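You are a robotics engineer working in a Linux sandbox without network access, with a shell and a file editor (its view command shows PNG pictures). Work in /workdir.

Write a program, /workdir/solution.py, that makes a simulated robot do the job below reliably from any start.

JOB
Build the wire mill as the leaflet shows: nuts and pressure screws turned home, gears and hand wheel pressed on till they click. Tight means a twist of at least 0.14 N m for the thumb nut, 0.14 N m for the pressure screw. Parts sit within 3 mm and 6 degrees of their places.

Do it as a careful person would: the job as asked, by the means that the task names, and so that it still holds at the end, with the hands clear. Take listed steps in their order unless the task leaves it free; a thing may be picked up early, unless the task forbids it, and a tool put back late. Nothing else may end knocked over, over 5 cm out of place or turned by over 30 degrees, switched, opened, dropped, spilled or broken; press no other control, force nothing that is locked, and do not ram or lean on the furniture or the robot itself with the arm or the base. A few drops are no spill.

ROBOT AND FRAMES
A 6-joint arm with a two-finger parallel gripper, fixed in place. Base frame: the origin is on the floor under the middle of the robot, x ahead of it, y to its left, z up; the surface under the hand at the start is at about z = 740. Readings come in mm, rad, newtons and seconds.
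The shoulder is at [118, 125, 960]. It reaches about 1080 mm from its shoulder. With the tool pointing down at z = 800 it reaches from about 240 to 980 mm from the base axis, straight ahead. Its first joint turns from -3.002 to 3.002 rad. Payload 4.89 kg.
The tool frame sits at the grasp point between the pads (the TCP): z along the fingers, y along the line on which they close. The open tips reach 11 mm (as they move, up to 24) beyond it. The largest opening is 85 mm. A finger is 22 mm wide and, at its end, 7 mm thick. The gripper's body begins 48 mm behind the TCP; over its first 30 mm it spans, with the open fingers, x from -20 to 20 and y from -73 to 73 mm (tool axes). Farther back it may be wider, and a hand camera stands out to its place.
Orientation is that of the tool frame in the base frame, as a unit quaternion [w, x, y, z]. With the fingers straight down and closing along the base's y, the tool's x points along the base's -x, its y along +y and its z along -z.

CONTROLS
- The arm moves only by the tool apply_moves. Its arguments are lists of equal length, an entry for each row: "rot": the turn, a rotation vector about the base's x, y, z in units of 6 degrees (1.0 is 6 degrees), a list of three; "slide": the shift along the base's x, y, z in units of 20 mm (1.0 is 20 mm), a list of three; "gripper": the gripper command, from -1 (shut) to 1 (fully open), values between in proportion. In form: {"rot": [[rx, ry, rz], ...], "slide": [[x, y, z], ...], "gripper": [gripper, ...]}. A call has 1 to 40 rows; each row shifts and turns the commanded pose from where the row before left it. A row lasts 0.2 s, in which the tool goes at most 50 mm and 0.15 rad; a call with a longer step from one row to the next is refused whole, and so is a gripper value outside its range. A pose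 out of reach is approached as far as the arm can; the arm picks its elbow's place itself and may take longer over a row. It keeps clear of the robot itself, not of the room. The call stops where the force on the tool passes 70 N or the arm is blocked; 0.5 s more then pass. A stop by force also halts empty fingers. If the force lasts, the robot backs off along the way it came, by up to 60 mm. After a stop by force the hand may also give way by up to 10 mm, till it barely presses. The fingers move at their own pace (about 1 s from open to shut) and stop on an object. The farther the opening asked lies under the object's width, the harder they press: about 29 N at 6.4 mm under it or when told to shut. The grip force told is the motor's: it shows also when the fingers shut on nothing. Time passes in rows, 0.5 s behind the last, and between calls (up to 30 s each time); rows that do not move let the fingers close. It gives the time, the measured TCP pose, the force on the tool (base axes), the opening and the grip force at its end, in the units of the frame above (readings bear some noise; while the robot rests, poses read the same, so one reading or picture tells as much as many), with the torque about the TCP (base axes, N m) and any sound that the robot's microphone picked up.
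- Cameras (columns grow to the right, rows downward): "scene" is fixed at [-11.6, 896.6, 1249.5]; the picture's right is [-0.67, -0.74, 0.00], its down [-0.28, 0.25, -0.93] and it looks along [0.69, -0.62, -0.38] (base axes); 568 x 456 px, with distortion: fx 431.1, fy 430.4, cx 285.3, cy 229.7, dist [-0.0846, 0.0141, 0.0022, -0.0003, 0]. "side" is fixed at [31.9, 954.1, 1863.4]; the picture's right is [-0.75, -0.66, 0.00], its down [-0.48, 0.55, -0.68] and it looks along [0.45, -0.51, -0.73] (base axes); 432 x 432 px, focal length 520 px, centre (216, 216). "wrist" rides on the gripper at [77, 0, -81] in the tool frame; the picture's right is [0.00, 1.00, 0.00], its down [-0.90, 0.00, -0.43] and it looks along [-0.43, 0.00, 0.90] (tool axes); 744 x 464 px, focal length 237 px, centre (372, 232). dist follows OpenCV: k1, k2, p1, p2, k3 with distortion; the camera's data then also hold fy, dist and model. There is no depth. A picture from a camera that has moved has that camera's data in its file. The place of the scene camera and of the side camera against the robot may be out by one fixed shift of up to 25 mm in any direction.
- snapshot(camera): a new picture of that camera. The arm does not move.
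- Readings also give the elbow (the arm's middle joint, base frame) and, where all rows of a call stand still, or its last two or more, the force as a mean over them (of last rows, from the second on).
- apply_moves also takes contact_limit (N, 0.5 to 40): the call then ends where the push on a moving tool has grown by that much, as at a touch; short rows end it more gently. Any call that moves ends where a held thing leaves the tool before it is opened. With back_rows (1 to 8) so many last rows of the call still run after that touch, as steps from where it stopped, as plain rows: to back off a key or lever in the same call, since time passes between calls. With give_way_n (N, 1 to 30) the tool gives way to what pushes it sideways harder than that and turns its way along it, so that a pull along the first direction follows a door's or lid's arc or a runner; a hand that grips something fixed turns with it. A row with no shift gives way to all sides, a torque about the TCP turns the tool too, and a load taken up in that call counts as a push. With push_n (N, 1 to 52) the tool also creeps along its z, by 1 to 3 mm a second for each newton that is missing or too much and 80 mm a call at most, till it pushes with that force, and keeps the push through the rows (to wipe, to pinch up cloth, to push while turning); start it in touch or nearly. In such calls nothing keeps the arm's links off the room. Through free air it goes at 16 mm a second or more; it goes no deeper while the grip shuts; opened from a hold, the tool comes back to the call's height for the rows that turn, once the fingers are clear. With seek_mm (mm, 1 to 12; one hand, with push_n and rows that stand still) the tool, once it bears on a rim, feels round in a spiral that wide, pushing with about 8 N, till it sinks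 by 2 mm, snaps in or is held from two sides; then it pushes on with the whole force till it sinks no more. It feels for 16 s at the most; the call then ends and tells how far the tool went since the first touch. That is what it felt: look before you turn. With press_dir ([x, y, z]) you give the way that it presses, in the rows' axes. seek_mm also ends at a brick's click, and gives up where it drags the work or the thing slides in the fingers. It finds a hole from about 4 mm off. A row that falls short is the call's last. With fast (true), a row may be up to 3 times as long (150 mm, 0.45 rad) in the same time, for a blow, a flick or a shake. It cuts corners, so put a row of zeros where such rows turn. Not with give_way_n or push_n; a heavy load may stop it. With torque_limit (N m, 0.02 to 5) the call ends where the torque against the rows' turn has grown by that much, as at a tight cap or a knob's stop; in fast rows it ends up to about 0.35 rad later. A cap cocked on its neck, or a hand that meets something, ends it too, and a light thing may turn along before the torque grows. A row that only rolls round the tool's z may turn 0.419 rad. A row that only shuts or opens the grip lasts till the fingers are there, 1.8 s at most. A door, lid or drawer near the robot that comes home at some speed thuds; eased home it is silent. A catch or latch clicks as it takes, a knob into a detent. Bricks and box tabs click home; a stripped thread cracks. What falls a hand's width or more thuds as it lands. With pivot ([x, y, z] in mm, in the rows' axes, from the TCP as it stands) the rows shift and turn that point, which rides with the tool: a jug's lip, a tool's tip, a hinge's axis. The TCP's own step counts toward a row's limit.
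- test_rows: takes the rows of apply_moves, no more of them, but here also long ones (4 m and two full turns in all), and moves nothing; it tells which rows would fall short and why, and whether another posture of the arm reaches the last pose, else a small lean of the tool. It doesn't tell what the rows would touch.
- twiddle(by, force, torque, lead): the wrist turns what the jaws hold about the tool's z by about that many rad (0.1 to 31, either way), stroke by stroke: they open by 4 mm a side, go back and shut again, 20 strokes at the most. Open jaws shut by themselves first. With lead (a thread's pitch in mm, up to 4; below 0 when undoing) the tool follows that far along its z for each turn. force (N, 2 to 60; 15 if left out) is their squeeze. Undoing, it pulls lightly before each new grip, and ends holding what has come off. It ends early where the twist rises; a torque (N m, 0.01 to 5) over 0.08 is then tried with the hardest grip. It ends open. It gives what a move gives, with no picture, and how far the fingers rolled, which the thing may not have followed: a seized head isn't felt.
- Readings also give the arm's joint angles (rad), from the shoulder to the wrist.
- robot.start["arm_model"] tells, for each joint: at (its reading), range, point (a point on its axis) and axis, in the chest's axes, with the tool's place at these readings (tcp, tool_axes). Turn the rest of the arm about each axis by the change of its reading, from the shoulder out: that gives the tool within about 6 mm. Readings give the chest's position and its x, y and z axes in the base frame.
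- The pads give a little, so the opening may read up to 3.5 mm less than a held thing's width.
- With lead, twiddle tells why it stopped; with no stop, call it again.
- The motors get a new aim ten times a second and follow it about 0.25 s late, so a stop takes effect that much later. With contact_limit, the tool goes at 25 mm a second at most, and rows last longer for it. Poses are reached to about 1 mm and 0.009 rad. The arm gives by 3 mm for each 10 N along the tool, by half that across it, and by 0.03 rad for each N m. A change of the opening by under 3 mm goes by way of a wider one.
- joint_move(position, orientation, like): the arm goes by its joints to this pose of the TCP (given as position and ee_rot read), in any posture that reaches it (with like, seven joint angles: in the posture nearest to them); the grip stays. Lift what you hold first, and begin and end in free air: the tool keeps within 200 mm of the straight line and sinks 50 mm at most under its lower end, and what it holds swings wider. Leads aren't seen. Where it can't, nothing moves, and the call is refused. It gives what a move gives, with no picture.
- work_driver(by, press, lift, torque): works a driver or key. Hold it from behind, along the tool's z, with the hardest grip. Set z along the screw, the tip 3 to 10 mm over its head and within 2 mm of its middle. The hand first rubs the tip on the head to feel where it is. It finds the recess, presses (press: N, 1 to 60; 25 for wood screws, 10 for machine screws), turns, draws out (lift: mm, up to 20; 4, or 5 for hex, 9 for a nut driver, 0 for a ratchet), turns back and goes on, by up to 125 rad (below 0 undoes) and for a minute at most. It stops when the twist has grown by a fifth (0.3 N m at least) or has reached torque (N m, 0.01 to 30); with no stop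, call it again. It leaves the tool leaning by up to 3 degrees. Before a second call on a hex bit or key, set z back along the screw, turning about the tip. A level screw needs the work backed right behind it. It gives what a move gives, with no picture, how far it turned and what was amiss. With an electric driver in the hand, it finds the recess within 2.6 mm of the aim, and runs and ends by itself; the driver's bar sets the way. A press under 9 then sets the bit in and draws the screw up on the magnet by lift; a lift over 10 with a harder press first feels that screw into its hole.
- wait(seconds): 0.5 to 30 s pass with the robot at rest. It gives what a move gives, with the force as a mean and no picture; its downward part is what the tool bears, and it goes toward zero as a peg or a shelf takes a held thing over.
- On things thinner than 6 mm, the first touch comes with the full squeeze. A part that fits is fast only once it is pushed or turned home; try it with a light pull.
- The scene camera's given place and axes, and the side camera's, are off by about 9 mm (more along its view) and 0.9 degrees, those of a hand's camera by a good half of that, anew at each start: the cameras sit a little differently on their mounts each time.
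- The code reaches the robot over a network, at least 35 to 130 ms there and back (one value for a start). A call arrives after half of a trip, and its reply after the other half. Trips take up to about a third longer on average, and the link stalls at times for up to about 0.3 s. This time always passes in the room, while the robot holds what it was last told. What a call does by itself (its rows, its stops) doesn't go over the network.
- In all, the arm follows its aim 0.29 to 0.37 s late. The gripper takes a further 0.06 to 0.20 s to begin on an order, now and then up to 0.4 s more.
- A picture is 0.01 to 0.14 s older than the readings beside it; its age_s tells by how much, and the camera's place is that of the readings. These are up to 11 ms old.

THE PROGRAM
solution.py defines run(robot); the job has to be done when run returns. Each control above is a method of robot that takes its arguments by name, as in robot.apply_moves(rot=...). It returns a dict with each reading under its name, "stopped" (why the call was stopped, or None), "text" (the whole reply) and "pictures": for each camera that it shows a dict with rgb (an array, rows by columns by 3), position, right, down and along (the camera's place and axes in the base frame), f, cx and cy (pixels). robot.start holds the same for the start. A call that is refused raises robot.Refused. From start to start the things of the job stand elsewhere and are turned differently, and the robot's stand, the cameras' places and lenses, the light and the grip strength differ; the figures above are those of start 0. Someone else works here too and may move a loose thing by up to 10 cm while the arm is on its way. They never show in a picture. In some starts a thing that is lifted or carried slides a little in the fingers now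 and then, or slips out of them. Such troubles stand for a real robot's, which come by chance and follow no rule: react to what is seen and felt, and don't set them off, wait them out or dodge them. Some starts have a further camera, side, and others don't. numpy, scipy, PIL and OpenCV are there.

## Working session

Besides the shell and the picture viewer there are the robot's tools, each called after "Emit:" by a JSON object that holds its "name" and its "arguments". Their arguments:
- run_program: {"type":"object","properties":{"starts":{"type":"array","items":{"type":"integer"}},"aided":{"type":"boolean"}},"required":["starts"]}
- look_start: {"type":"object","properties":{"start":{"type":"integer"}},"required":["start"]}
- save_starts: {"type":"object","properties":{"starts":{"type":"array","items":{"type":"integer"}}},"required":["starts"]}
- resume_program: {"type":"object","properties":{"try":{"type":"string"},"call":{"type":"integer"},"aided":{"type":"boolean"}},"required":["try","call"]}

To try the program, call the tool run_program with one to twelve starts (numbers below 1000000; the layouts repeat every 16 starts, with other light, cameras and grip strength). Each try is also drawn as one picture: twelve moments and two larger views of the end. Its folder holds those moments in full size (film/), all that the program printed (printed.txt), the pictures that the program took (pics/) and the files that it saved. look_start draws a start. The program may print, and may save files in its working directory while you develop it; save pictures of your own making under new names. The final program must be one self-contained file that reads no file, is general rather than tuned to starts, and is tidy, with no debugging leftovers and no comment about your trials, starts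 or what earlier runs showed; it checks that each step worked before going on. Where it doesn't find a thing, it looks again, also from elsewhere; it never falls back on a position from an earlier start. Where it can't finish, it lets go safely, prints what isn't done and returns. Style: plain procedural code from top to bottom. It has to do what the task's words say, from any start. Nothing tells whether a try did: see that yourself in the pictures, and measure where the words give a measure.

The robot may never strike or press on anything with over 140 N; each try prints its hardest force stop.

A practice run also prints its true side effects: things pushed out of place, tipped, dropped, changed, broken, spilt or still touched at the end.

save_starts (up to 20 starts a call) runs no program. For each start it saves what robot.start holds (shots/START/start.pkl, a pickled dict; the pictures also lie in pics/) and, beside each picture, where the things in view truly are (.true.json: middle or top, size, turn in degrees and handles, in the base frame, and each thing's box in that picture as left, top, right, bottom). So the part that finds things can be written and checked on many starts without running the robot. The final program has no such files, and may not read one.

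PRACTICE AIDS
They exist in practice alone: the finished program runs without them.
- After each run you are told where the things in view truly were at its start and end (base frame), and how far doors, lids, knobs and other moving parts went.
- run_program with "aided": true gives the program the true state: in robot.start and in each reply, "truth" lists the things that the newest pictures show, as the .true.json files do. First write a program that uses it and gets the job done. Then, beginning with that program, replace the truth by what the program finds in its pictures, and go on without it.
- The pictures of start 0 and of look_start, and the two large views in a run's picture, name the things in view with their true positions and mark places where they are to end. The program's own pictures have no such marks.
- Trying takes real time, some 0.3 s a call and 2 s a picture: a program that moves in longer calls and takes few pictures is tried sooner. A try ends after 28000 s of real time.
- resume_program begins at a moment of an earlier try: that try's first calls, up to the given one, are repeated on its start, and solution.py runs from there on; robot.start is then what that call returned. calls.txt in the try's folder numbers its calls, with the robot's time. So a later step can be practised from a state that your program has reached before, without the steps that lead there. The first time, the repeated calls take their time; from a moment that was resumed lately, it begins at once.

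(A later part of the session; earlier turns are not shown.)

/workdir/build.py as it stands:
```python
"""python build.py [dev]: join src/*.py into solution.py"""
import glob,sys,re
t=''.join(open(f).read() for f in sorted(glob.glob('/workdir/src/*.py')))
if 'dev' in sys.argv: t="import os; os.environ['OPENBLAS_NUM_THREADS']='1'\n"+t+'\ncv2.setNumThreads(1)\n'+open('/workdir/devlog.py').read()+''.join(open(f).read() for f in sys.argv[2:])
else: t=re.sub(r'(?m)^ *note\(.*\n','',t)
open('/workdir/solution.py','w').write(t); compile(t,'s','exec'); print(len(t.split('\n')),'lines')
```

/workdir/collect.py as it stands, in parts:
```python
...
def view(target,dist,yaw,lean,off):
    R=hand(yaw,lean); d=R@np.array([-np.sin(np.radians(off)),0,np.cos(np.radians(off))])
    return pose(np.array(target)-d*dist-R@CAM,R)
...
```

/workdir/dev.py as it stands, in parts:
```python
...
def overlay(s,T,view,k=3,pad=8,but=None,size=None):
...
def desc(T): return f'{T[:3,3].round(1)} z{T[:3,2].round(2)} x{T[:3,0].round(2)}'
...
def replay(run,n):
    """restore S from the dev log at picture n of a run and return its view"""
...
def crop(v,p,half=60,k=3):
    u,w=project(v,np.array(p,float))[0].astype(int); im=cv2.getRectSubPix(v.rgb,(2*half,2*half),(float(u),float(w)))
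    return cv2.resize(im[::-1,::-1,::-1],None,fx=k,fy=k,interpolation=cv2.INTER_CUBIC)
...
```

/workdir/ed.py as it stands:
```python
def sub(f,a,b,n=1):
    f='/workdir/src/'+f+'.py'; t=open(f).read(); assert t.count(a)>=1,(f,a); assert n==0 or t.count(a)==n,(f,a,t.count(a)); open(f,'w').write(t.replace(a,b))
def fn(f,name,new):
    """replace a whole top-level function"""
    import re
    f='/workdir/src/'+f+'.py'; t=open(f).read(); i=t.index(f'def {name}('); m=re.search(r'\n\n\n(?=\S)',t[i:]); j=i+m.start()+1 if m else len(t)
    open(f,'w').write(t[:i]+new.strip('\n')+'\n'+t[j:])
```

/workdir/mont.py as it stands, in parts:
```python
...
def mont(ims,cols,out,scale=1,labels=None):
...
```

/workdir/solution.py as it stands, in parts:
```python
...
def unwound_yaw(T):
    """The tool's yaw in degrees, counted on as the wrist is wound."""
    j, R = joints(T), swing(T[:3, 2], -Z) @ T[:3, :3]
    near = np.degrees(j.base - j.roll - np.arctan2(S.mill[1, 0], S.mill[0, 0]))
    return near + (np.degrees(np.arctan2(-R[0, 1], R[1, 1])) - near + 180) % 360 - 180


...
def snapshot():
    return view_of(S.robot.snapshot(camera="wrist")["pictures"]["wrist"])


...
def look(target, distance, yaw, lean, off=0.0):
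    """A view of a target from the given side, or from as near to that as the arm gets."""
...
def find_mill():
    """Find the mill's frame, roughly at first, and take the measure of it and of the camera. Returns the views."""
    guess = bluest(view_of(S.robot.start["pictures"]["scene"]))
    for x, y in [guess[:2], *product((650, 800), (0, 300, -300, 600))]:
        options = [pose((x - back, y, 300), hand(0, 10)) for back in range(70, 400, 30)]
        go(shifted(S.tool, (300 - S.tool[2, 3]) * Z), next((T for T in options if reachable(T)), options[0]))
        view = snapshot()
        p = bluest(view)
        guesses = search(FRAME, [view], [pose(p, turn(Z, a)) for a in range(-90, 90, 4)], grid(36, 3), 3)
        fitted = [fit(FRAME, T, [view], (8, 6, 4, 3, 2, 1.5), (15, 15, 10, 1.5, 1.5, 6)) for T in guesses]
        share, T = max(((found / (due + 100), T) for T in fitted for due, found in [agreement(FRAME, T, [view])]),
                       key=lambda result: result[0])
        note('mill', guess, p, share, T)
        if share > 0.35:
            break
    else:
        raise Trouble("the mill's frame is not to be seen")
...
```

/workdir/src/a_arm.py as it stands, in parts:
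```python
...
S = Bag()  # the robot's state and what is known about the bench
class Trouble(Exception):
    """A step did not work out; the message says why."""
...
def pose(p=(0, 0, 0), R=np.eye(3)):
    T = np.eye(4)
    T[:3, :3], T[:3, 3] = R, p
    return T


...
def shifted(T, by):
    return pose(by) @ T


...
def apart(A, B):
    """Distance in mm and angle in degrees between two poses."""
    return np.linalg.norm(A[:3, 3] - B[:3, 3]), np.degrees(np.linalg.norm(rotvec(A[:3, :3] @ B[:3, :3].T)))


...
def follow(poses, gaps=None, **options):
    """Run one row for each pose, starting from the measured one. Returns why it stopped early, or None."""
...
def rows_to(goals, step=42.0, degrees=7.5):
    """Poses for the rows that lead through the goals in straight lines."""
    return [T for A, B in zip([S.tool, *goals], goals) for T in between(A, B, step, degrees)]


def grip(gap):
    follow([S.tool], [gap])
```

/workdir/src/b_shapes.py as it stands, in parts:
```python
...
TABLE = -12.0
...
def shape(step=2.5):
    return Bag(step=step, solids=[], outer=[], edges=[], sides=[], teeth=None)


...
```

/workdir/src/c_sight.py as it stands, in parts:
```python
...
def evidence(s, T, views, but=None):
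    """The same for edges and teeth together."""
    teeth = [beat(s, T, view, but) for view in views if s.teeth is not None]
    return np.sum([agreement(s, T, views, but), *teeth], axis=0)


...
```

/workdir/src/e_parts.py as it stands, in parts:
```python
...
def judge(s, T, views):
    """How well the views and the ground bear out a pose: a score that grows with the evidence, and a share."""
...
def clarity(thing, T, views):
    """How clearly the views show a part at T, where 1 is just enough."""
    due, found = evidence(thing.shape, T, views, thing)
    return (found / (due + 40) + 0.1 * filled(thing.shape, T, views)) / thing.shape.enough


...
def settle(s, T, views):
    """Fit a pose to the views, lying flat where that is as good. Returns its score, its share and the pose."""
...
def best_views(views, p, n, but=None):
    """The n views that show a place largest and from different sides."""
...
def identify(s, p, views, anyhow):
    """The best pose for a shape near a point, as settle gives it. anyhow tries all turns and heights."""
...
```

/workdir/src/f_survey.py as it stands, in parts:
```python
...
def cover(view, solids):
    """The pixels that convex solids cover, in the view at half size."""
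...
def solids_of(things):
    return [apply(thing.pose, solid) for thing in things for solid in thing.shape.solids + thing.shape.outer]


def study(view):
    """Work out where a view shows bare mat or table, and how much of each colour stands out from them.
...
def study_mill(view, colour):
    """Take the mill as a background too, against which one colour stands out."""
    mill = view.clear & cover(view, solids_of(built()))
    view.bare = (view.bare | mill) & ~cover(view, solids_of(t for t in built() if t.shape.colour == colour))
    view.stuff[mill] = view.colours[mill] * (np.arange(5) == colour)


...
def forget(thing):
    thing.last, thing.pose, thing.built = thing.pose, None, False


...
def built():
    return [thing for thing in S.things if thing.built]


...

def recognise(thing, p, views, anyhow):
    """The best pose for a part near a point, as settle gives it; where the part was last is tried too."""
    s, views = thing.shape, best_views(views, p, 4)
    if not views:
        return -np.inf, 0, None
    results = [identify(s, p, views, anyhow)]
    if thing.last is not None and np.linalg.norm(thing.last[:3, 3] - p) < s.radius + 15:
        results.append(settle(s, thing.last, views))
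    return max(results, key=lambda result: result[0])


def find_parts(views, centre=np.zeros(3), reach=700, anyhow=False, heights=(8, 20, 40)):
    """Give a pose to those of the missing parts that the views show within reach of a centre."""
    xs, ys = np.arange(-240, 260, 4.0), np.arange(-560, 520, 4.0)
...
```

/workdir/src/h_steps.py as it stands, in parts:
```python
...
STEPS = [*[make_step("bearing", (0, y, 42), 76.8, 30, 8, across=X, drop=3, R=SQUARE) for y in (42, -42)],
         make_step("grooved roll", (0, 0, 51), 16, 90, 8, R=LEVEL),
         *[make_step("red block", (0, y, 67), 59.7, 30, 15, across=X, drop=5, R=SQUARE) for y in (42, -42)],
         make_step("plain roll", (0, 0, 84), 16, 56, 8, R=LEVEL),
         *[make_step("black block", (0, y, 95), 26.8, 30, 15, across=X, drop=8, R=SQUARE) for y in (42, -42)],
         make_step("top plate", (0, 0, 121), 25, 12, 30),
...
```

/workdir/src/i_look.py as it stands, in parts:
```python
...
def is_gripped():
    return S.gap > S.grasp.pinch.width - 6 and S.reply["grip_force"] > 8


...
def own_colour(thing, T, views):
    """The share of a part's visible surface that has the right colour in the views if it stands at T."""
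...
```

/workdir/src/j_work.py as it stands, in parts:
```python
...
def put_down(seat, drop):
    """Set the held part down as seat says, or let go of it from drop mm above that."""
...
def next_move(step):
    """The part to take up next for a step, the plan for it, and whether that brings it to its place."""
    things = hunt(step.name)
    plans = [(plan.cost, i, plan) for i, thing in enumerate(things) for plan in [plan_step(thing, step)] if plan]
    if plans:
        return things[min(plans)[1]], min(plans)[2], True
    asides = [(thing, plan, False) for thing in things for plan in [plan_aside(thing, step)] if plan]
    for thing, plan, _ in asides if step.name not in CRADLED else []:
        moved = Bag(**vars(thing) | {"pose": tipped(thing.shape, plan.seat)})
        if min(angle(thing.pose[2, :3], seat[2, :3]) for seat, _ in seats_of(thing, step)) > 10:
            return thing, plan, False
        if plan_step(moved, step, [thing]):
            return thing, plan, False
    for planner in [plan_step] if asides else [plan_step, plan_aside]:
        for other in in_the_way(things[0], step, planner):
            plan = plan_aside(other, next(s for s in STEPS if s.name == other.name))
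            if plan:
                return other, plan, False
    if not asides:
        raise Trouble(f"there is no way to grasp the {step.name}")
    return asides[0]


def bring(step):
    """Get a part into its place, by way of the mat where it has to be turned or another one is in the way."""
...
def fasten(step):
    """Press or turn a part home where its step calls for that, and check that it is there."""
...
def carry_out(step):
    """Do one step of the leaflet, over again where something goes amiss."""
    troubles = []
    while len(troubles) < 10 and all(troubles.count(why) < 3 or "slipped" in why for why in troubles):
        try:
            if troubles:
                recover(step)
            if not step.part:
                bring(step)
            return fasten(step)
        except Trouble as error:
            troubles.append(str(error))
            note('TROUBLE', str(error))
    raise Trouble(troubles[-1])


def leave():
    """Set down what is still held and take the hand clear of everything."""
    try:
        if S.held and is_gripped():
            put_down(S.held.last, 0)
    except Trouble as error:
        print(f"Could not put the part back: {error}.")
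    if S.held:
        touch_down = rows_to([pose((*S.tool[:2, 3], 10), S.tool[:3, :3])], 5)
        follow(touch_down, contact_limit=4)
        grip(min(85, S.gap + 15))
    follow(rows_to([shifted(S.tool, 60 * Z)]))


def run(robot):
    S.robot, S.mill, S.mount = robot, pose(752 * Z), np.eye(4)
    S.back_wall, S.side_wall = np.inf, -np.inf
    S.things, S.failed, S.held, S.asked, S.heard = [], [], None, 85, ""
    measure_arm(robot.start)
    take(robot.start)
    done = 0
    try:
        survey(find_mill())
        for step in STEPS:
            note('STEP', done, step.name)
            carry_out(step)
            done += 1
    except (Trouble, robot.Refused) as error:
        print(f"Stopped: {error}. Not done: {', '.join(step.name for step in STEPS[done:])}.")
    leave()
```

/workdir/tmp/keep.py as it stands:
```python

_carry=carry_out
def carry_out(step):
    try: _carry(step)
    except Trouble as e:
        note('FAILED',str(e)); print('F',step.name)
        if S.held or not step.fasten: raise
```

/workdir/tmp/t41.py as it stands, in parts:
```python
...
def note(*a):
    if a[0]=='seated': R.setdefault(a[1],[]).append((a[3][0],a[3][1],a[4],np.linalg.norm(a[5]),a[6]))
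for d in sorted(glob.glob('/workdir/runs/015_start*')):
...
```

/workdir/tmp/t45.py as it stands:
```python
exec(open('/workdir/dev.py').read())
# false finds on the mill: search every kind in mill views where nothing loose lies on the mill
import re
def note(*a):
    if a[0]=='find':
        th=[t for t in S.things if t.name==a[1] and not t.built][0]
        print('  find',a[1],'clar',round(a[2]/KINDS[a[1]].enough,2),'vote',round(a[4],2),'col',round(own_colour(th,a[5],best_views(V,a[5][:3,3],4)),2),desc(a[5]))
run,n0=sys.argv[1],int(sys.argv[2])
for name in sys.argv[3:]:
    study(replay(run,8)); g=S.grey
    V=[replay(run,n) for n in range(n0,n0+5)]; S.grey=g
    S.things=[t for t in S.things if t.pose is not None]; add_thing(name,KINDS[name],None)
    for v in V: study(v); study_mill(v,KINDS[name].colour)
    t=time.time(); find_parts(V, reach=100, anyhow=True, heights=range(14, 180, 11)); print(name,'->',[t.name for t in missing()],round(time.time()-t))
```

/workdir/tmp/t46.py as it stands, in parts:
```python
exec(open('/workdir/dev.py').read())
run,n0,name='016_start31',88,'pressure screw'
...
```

View /workdir/tmp/m.png

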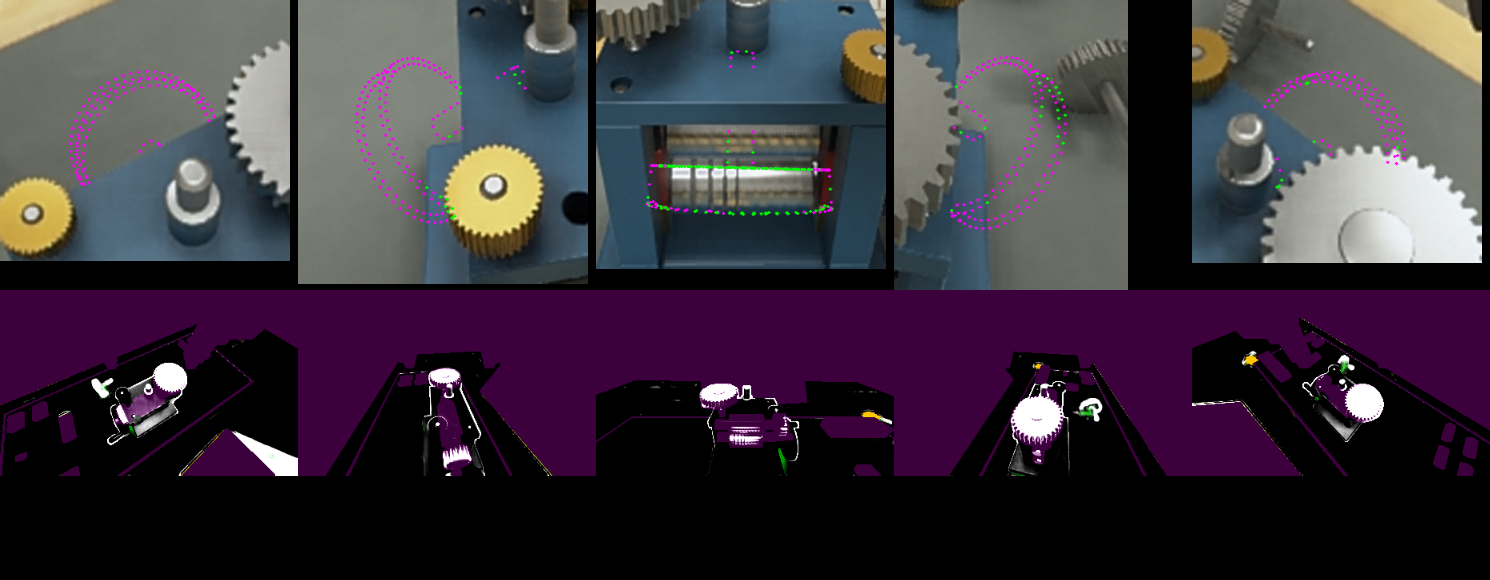

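```bash
cd /workdir && cat > tmp/e1.py <<'EOF'
from ed import *
fn('f_survey','recognise','''
def recognise(thing, p, views, anyhow):
    """The best pose for a part near a point, as settle gives it; where the part was last is tried too."""
    s, best = thing.shape, best_views(views, p, 4)
    if not best:
        return -np.inf, 0, None
    results = [identify(s, p, best, anyhow)]
    if thing.last is not None and np.linalg.norm(thing.last[:3, 3] - p) < s.radius + 15:
        results.append(settle(s, thing.last, best))
    if anyhow:
        results = [(*judge(s, T, views), T) for *_, T in results]
    return max(results, key=lambda result: result[0])
''')
sub('f_survey','''    mill = view.clear & cover(view, solids_of(built()))
''','''    mill = view.clear & (cv2.erode(np.uint8(cover(view, solids_of(built()))), np.ones((5, 5))) > 0)
''')
sub('j_work','''    if not asides:
        raise Trouble(f"there is no way to grasp the {step.name}")
''','''    if not asides:
        for thing in things:
            thing.shape.doubted += [thing.pose] * 2
            forget(thing)
        raise Trouble(f"there is no way to grasp the {step.name}")
''')
EOF
PYTHONPATH=. python tmp/e1.py; sed -i "s/    if a\[0\]=='find':/    if a[0]=='find' and a[5] is not None:/" tmp/t45.py
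(python tmp/t45.py 016_start31 88 "pressure screw" "thumb nut" "pinion" "white gear" > tmp/a.txt 2>&1 & python tmp/t45.py 016_start31 88 "black gear" "hand wheel" "black block" "red block" "bearing" > tmp/b.txt 2>&1; wait); cat tmp/a.txt tmp/b.txt
```

```text
  find pressure screw clar 0.19 vote 0.38 col 0.53 [  4.    0.5 162.3] z[ 1.   -0.01 -0.04] x[-0.    0.96 -0.29]
  find pressure screw clar 0.19 vote 0.34 col 0.55 [-34.8   1.1 110.6] z[-0.76  0.   -0.65] x[-0.62 -0.32  0.72]
  find pressure screw clar 0.1 vote 0.33 col 0.54 [-56.2 -38.5 114.9] z[-0.6  -0.58  0.55] x[0.66 0.03 0.75]
  find pressure screw clar 0.42 vote 0.32 col 0.34 [ 47.8 -19.9  45.7] z[1.   0.   0.01] x[ 0.01  0.14 -0.99]
  find pressure screw clar 0.39 vote 0.32 col 0.37 [47.8 28.7 36.3] z[ 1.   -0.    0.01] x[ 0.01  0.14 -0.99]
  find pressure screw clar 0.32 vote 0.32 col 0.29 [-20.    1.3  70.6] z[-0.93 -0.04 -0.36] x[ 0.33  0.32 -0.89]
  find pressure screw clar 0.17 vote 0.31 col 0.5 [-30.9   5.8  90.9] z[-0.9   0.13 -0.41] x[ 0.36 -0.31 -0.88]
  find pressure screw clar 0.13 vote 0.3 col 0.51 [-51.7 -41.5 111. ] z[-0.62 -0.74  0.28] x[0.4  0.01 0.91]
pressure screw -> ['pressure screw'] 13
thumb nut -> ['thumb nut'] 0
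pinion -> ['pinion'] 0
  find white gear clar 0.28 vote 0.38 col 0.49 [ -2.6   3.9 155.5] z[-0.79 -0.49  0.36] x[-0.13  0.71  0.69]
  find white gear clar 0.57 vote 0.34 col 0.39 [-27.5   8.8  81.2] z[ 0.84 -0.    0.54] x[ 0.34  0.77 -0.54]
  find white gear clar 0.1 vote 0.33 col 0.7 [-88.2 -40.6  89.3] z[-0.75  0.34  0.56] x[-0.6  -0.71 -0.36]
  find white gear clar 0.59 vote 0.32 col 0.44 [45.8 -9.6 28.6] z[ 1.   -0.    0.01] x[-0.    0.93  0.37]
  find white gear clar 0.03 vote 0.32 col 0.4 [35.  57.5  8.4] z[-0.01 -0.99  0.12] x[-0.73 -0.08 -0.68]
  find white gear clar 0.17 vote 0.32 col 0.01 [-40.   25.2  33.9] z[ 0.97 -0.24  0.05] x[0.24 0.97 0.03]
  find white gear clar 0.11 vote 0.3 col 0.54 [-46.9 -49.1 125.6] z[-0.55 -0.83  0.05] x[ 0.71 -0.43  0.56]
white gear -> ['white gear'] 11
  find black gear clar 0.29 vote 0.49 col 0.4 [  6.1  12.6 145.9] z[-0.43  0.6   0.68] x[-0.82 -0.57 -0.01]
  find black gear clar 0.3 vote 0.42 col 0.26 [  1.3  -2.4 151.9] z[-0.86  0.46  0.24] x[ 0.24  0.76 -0.6 ]
black gear -> ['black gear'] 5
  find hand wheel clar 0.21 vote 0.58 col 0.4 [ 25.8  31.5 107.5] z[-0.96 -0.24  0.15] x[ 0.2  -0.2   0.96]
  find hand wheel clar 0.0 vote 0.51 col 0.4 [16.7  0.7 12.1] z[ 0.99  0.   -0.14] x[-0.09  0.78 -0.61]
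  find hand wheel clar 0.0 vote 0.46 col 0.4 [ 8.7 15.2 31.3] z[-0.96 -0.02  0.28] x[-0.08  0.97 -0.22]
  find hand wheel clar 0.0 vote 0.42 col 0.4 [  9.8  33.3 106.9] z[ 0.79 -0.44 -0.42] x[-0.29  0.34 -0.89]
hand wheel -> ['hand wheel'] 8
  find black block clar 0.27 vote 0.49 col 0.23 [  7.1  -0.2 153.2] z[-0.83 -0.32  0.45] x[-0.5   0.07 -0.86]
  find black block clar 0.28 vote 0.42 col 0.15 [  7.6   4.  155.6] z[ 0.79  0.61 -0.04] x[-0.59  0.78  0.19]
black block -> ['black block'] 7
red block -> ['red block'] 0
bearing -> ['bearing'] 0
```

```bash
cd /workdir && for d in runs/01[456]_start*; do grep -B1 -A4 'slipped' $d/log.txt | grep -v -e ' err ' -e 'there' | grep -e find -e slipped -e seated | cut -c1-150 | sed "s|^|${d:5} |" ; done; python tmp/t41.py 2>&1 | tail -20
```

```text
014_start0  497.8 #269 p49 TROUBLE the thumb nut slipped out of the fingers
014_start0  507.7 #277 p52 find thumb nut 0.73 0.38 <[-137.6,12.4,6.8] z[-0.0,0.0,1.0] x[1.0,0.07,0.0]>
014_start2  674.8 #357 p52 TROUBLE the black gear slipped out of the fingers
014_start2  684.2 #365 p55 find black gear 0.18 0.42 <[-102.4,-254.3,17.7] z[0.02,-1.0,0.0] x[0.17,0.0,0.99]>
014_start2  684.2 #365 p55 find black gear 0.23 0.34 <[-99.6,-252.5,17.7] z[0.01,-1.0,0.0] x[0.21,0.0,0.98]>
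015_start1  333.5 #200 p45 TROUBLE the top plate slipped out of the fingers
015_start1  345.9 #208 p48 find top plate 0.85 0.86 <[24.3,309.7,10.0] z[-0.0,0.0,1.0] x[-0.81,0.59,-0.0]>
015_start13  261.0 #152 p35 TROUBLE the black block slipped out of the fingers
015_start13  271.9 #160 p38 find black block 0.56 0.83 <[129.6,-178.5,-0.7] z[0.99,0.15,0.0] x[-0.0,0.0,1.0]>
015_start13  317.4 #186 p43 TROUBLE the black block slipped out of the fingers
015_start13  328.4 #194 p46 find black block 0.39 0.44 <[-135.3,-69.1,11.4] z[-0.0,-0.0,1.0] x[0.88,0.48,0.0]>
015_start15   87.8 #38 p16 TROUBLE the bearing slipped out of the fingers
015_start15  115.3 #56 p20 TROUBLE the bearing slipped out of the fingers
015_start15  342.7 #190 p42 TROUBLE the red block slipped out of the fingers
015_start15  354.9 #198 p45 find red block 0.72 0.79 <[-110.6,-62.4,16.2] z[0.0,0.0,1.0] x[1.0,-0.07,-0.0]>
015_start15  530.3 #305 p61 TROUBLE the thumb nut slipped out of the fingers
015_start15  541.0 #313 p64 find thumb nut 0.64 0.62 <[-38.0,-81.3,6.8] z[-0.0,0.0,1.0] x[1.0,0.06,0.0]>
015_start8  613.8 #312 p55 TROUBLE the black gear slipped out of the fingers
015_start8  623.3 #320 p58 find black gear 0.25 0.43 <[-148.9,-296.7,17.8] z[0.96,-0.19,-0.19] x[0.22,0.12,0.97]>
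015_start8  924.2 #463 p105 TROUBLE the pressure screw slipped out of the fingers
016_start16  137.0 #64 p24 TROUBLE the bearing slipped out of the fingers
016_start16  157.2 #76 p29 seated bearing 3 [0.31,0.31] 0.00 [-0.25,-0.6,-0.92] 0.43
016_start17  112.4 #55 p20 TROUBLE the bearing slipped out of the fingers
016_start17  123.0 #63 p23 find bearing 0.69 0 0.67 <[-199.4,12.9,6.9] z[-0.6,0.01,0.8] x[-0.37,0.88,-0.29]>
016_start17  342.8 #200 p45 TROUBLE the top plate slipped out of the fingers
016_start17  353.0 #208 p48 find top plate 0.80 0 0.84 <[22.4,276.8,10.0] z[-0.0,0.0,1.0] x[-0.11,0.99,-0.0]>
016_start17  651.7 #340 p60 TROUBLE the black gear slipped out of the fingers
016_start17  661.7 #348 p63 find black gear 0.28 0 0.45 <[-149.2,-183.5,17.3] z[0.94,-0.33,0.11] x[-0.04,0.21,0.98]>
016_start19  297.4 #171 p38 TROUBLE the black block slipped out of the fingers
016_start19  307.8 #179 p41 find black block 0.51 0 0.74 <[-227.9,-94.2,-0.7] z[0.31,-0.95,0.0] x[0.0,0.0,1.0]>
016_start24  608.6 #309 p52 TROUBLE the white gear slipped out of the fingers
016_start24  618.1 #317 p55 find white gear 0.24 0 0.51 <[21.3,-292.6,15.0] z[0.02,-1.0,0.01] x[-0.0,0.01,1.0]>
016_start24  777.0 #412 p66 TROUBLE the pressure screw slipped out of the fingers
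016_start24  835.9 #456 p87 find pressure screw 0.10 0 0.48 <[24.4,1.9,144.1] z[0.95,-0.03,0.32] x[-0.08,0.93,0.35]>
016_start24  835.9 #456 p87 find pressure screw 0.08 0 0.40 <[23.5,-5.0,144.9] z[0.9,0.04,0.43] x[0.23,0.79,-0.56]>
016_start26  658.4 #354 p60 TROUBLE the black gear slipped out of the fingers
016_start26  667.5 #362 p63 find black gear 0.41 0 0.65 <[-135.3,-252.2,7.0] z[-0.0,-0.0,1.0] x[1.0,-0.0,0.0]>
Traceback (most recent call last):
  File "/workdir/tmp/t41.py", line 18, in <module>
    if not is_home(T,home) and st.fasten!='press': print(d[-7:],st.name,np.round(R[st.name][-1],2))
                                                                        ~~~~~~~~^^^^^^^^^^^^^^^^^^
ValueError: setting an array element with a sequence. The requested array has an inhomogeneous shape after 1 dimensions. The detected shape was (5,) + inhomogeneous part.
```

```bash
cd /workdir && sed -i 's/(a\[3\]\[0\],a\[3\]\[1\],a\[4\],np.linalg.norm(a\[5\]),a\[6\])/(a[4],a[3][1],a[5],np.linalg.norm(a[6]),a[7])/; s/015_start/016_start/' tmp/t41.py && python tmp/t41.py 2>&1 | tail -30; grep -n -B6 -A12 'slipped' runs/016_start16/log.txt | cut -c1-170
```

```text
start16 bearing [1.09 0.23 0.01 1.77 0.9 ]
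bearing         25 share [1.09 1.74] colour [0.01 0.02] off [1.77 1.63]
grooved roll    12 share [2.28 2.53] colour [0.42 0.53] off [1.53 1.85]
red block       24 share [1.64 2.19] colour [0.25 0.46] off [1.01 1.75]
plain roll      12 share [2.29 2.48] colour [0.43 0.54] off [1.36 1.42]
black block     24 share [1.95 2.36] colour [0.48 0.75] off [1.27 1.15]
top plate       12 share [2.44 2.69] colour [0.21 0.55] off [1.35 1.21]
thumb nut       24 share [2.27 2.48] colour [0.13 0.75] off [1.25 0.96]
pressure screw  22 share [2.73 2.9 ] colour [0.71 0.84] off [1.1  0.44]
pinion          12 share [2.27 2.64] colour [0.47 0.52] off [0.93 1.14]
50- 121.4 #57 p23 plan bearing False 22.60 37.60 2.27 0.00 11.68 22.50 <[112.4,-131.3,5.1] z[0.55,-0.01,0.84] x[-0.14,0.99,0.1]>
51- 129.1 #59 p24 confirm bearing 0.64 [0.64,0.55] 0.98 0.53 False <[112.8,-131.2,5.1] z[0.55,-0.0,0.84] x[-0.14,0.98,0.1]>
52-      err [0.73,0.21,0.15] tilt 33
53- 129.1 #59 p24 there black block 1 0.85 0.99 0.88 438.40
54- 129.1 #59 p24 there pressure screw 1 0.35 0.26 0.29 450.90
55- 133.6 #62 p24 gripped bearing 22.60 22.70 [0.13,-0.3,-0.42]
56: 137.0 #64 p24 TROUBLE the bearing slipped out of the fingers
57- 157.2 #76 p29 seated bearing 3 [0.31,0.31] 0.00 [-0.25,-0.6,-0.92] 0.43
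58-      true [0.3,41.7,41.9] tilt 0
59- 157.2 #76 p29 there red block 3 0.73 1.00 0.93 824.34
60- 157.2 #76 p29 there black block 3 0.81 0.91 1.18 811.55
61- 157.2 #76 p29 there thumb nut 3 0.86 1.00 0.41 311.96
62- 157.2 #76 p29 there pressure screw 3 0.41 0.40 1.15 598.44
63- 157.2 #76 p29 find bearing 0.61 0 0.75 <[110.0,-143.3,6.5] z[0.66,-0.01,0.75] x[-0.29,0.92,0.26]>
64- 157.2 #76 p29 plan bearing False 22.60 37.60 2.61 0.00 17.13 30.00 <[110.0,-143.3,6.5] z[0.66,-0.01,0.75] x[-0.29,0.92,0.26]>
65- 162.5 #78 p30 confirm bearing 0.66 [0.66,0.57] 0.89 1.57 False <[108.8,-142.5,6.5] z[0.66,-0.01,0.75] x[-0.28,0.92,0.26]>
66-      err [-0.3,-0.1,-1.4] tilt 41
67- 162.5 #78 p30 there black block 1 0.57 0.94 0.26 142.47
68- 162.5 #78 p30 there black block 1 0.79 0.97 1.21 372.52
```

```bash
cd /workdir && cat > tmp/t47.py <<'EOF'
exec(open('/workdir/dev.py').read())
run='016_start16'
study(replay(run,8)); g=S.grey
V=[replay(run,n) for n in range(25,30)]; S.grey=g
for v in V: study(v)
th=[t for t in built() if t.name=='bearing'][0]; print(desc(th.pose))
print([round(own_colour(th,th.pose,[v]),2) for v in V], own_colour(th,th.pose,best_views(V,th.pose[:3,3],3,th) or V), clarity(th,th.pose,best_views(V,th.pose[:3,3],3,th) or V))
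mont([crop(v,th.pose[:3,3],45,3) for v in V],5,'tmp/m.png')
EOF
python tmp/t47.py
```

```text
[ 0. 42. 42.] z[0. 0. 1.] x[0. 1. 0.]
[np.float64(0.68), np.float64(0.66), np.float64(0.27), np.float64(0.68), np.float64(0.67)] 0.6715070569290518 2.563500222212962
```

View /workdir/tmp/m.png

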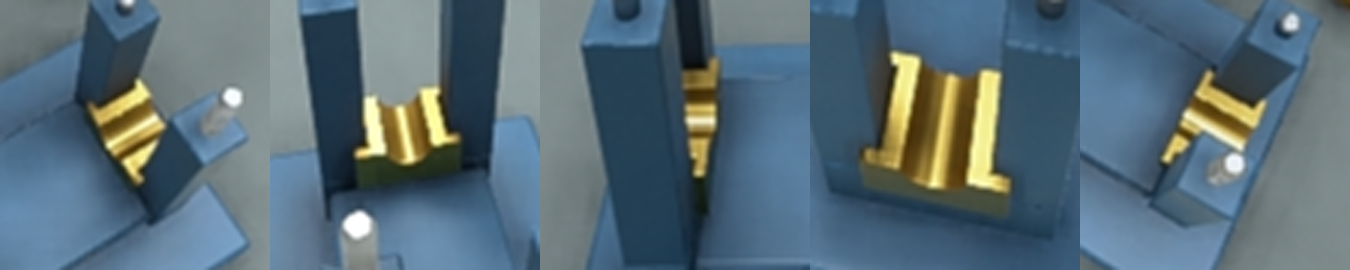

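```bash
cd /workdir && cat > tmp/t47.py <<'EOF'
exec(open('/workdir/dev.py').read())
ims=[]
for run in ['016_start16','016_start18','016_start21']:
  study(replay(run,8)); g=S.grey
  for l in open(f'runs/{run}/log.txt'):
    w=l.split()
    if len(w)>4 and w[3]=='STEP': st=STEPS[int(w[4])]
    if len(w)>5 and w[3]=='seated' and w[4]=='bearing' and w[5]=='1':
        v=replay(run,int(w[2][1:])); S.grey=g; study(v)
        th=min((t for t in S.things if t.built and t.name==st.name),key=lambda t:apart(t.pose,st.pose)[0])
        print(evidence(th.shape,th.pose,[v],th),own_colour(th,th.pose,[v]))
        ims+=[crop(v,th.pose[:3,3],40,3),overlay(th.shape,th.pose,v,but=th,size=240,pad=20)]
mont(ims,6,'tmp/m.png')
EOF
python tmp/t47.py
```

```text
[102.47  59.03] 0.16854901960784313
[118.09  69.4 ] 0.04796380090497738
[61.55 34.37] 0.031016042780748664
[87.34 52.54] 0.03701960784313726
[84.19 51.94] 0.018268770923003348
[63.68 26.36] 0.02
```

View /workdir/tmp/m.png

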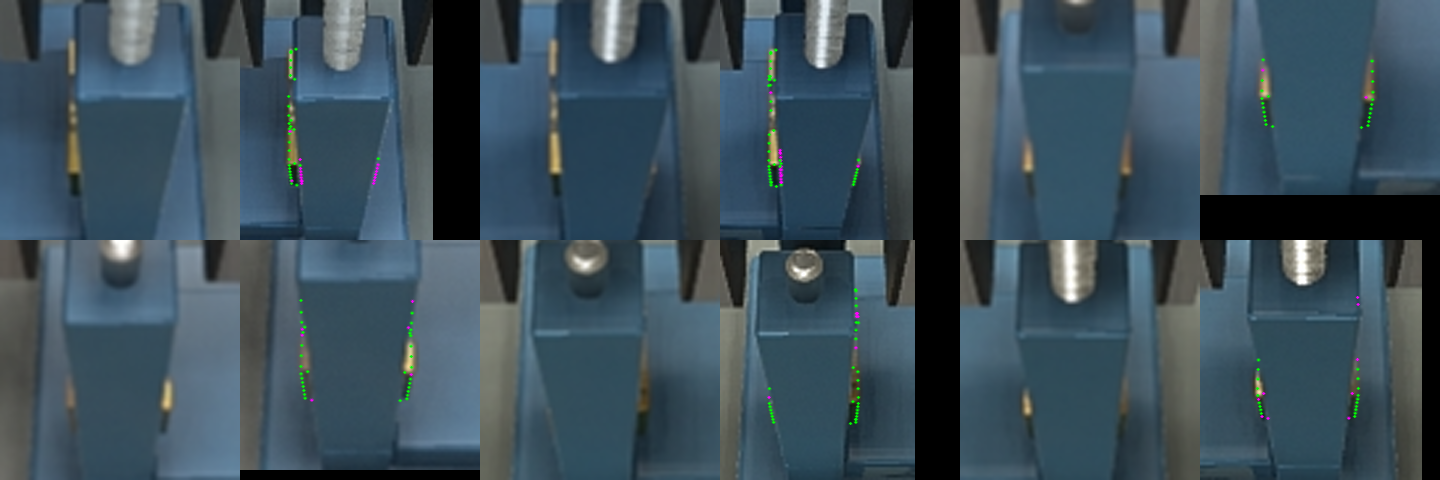

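```bash
cd /workdir && cat > tmp/e1.py <<'EOF'
from ed import *
sub('j_work','''        view = snapshot()
        study(view)
        if not (is_home''','''        between_posts = step.across @ X > 0
        view = look(home[:3, 3], 190, np.copysign(70, unwound_yaw(S.tool)), 20, 3) if between_posts else snapshot()
        study(view)
        if not (is_home''')
EOF
PYTHONPATH=. python tmp/e1.py; python build.py && awk 'length>120{print FILENAME": "FNR": "length}' solution.py; python -m pyflakes solution.py 2>&1 | head; python - <<'EOF'
import ast,re
t=open('/workdir/solution.py').read(); tree=ast.parse(t)
names=[n.name for n in tree.body if isinstance(n,(ast.FunctionDef,ast.ClassDef))]+[x.id for n in tree.body if isinstance(n,ast.Assign) for tg in n.targets for x in ast.walk(tg) if isinstance(x,ast.Name)]
print([n for n in names if len(re.findall(r'\b'+n+r'\b',t))<2])
attrs=set(re.findall(r'\.([a-z_]+)\b',t))
print([a for a in attrs if len(re.findall(r'\b'+a+r'\b',t))<2])
EOF
```

```text
2006 lines
python3.13: No module named pyflakes
[]
['repeat', 'blur', 'optimize', 'isin', 'join', 'from_quat', 'apply_moves', 'average', 'add', 'exp', 'volume', 'as_rotvec', 'vertices', 'broadcast_arrays', 'triu_indices', 'copysign', 'ravel', 'solve', 'searchsorted', 'simplices', 'arcsin', 'cumsum', 'tensordot', 'twiddle', 'transform', 'diag', 'unravel_index', 'values', 'count_nonzero']
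```

```bash
cd /workdir && cat > tmp/e1.py <<'EOF'
from ed import *
fn('j_work','leave','''
def leave():
    """Set down what is still held, if need be right below the hand, and take the hand clear of everything."""
    try:
        if S.held and is_gripped():
            put_down(S.held.last, 0)
    except (Trouble, S.robot.Refused) as error:
        print(f"Could not put the part back: {error}.")
    if S.held and is_gripped():
        follow(rows_to([shifted(S.tool, (TABLE - S.tool[2, 3]) * Z)], 5), contact_limit=4)
        grip(min(85, S.gap + 15))
    follow(rows_to([shifted(S.tool, 60 * Z)]))
''')
sub('j_work','''            return fasten(step)
        except Trouble as error:''','''            return fasten(step)
        except (Trouble, S.robot.Refused) as error:''')
sub('j_work','''    except (Trouble, robot.Refused) as error:
        print(f"Stopped''','''    except Exception as error:
        note('CRASH', __import__('traceback').format_exc())
        print(f"Stopped''')
EOF
PYTHONPATH=. python tmp/e1.py; python build.py dev tmp/keep.py
```

```text
2074 lines
```

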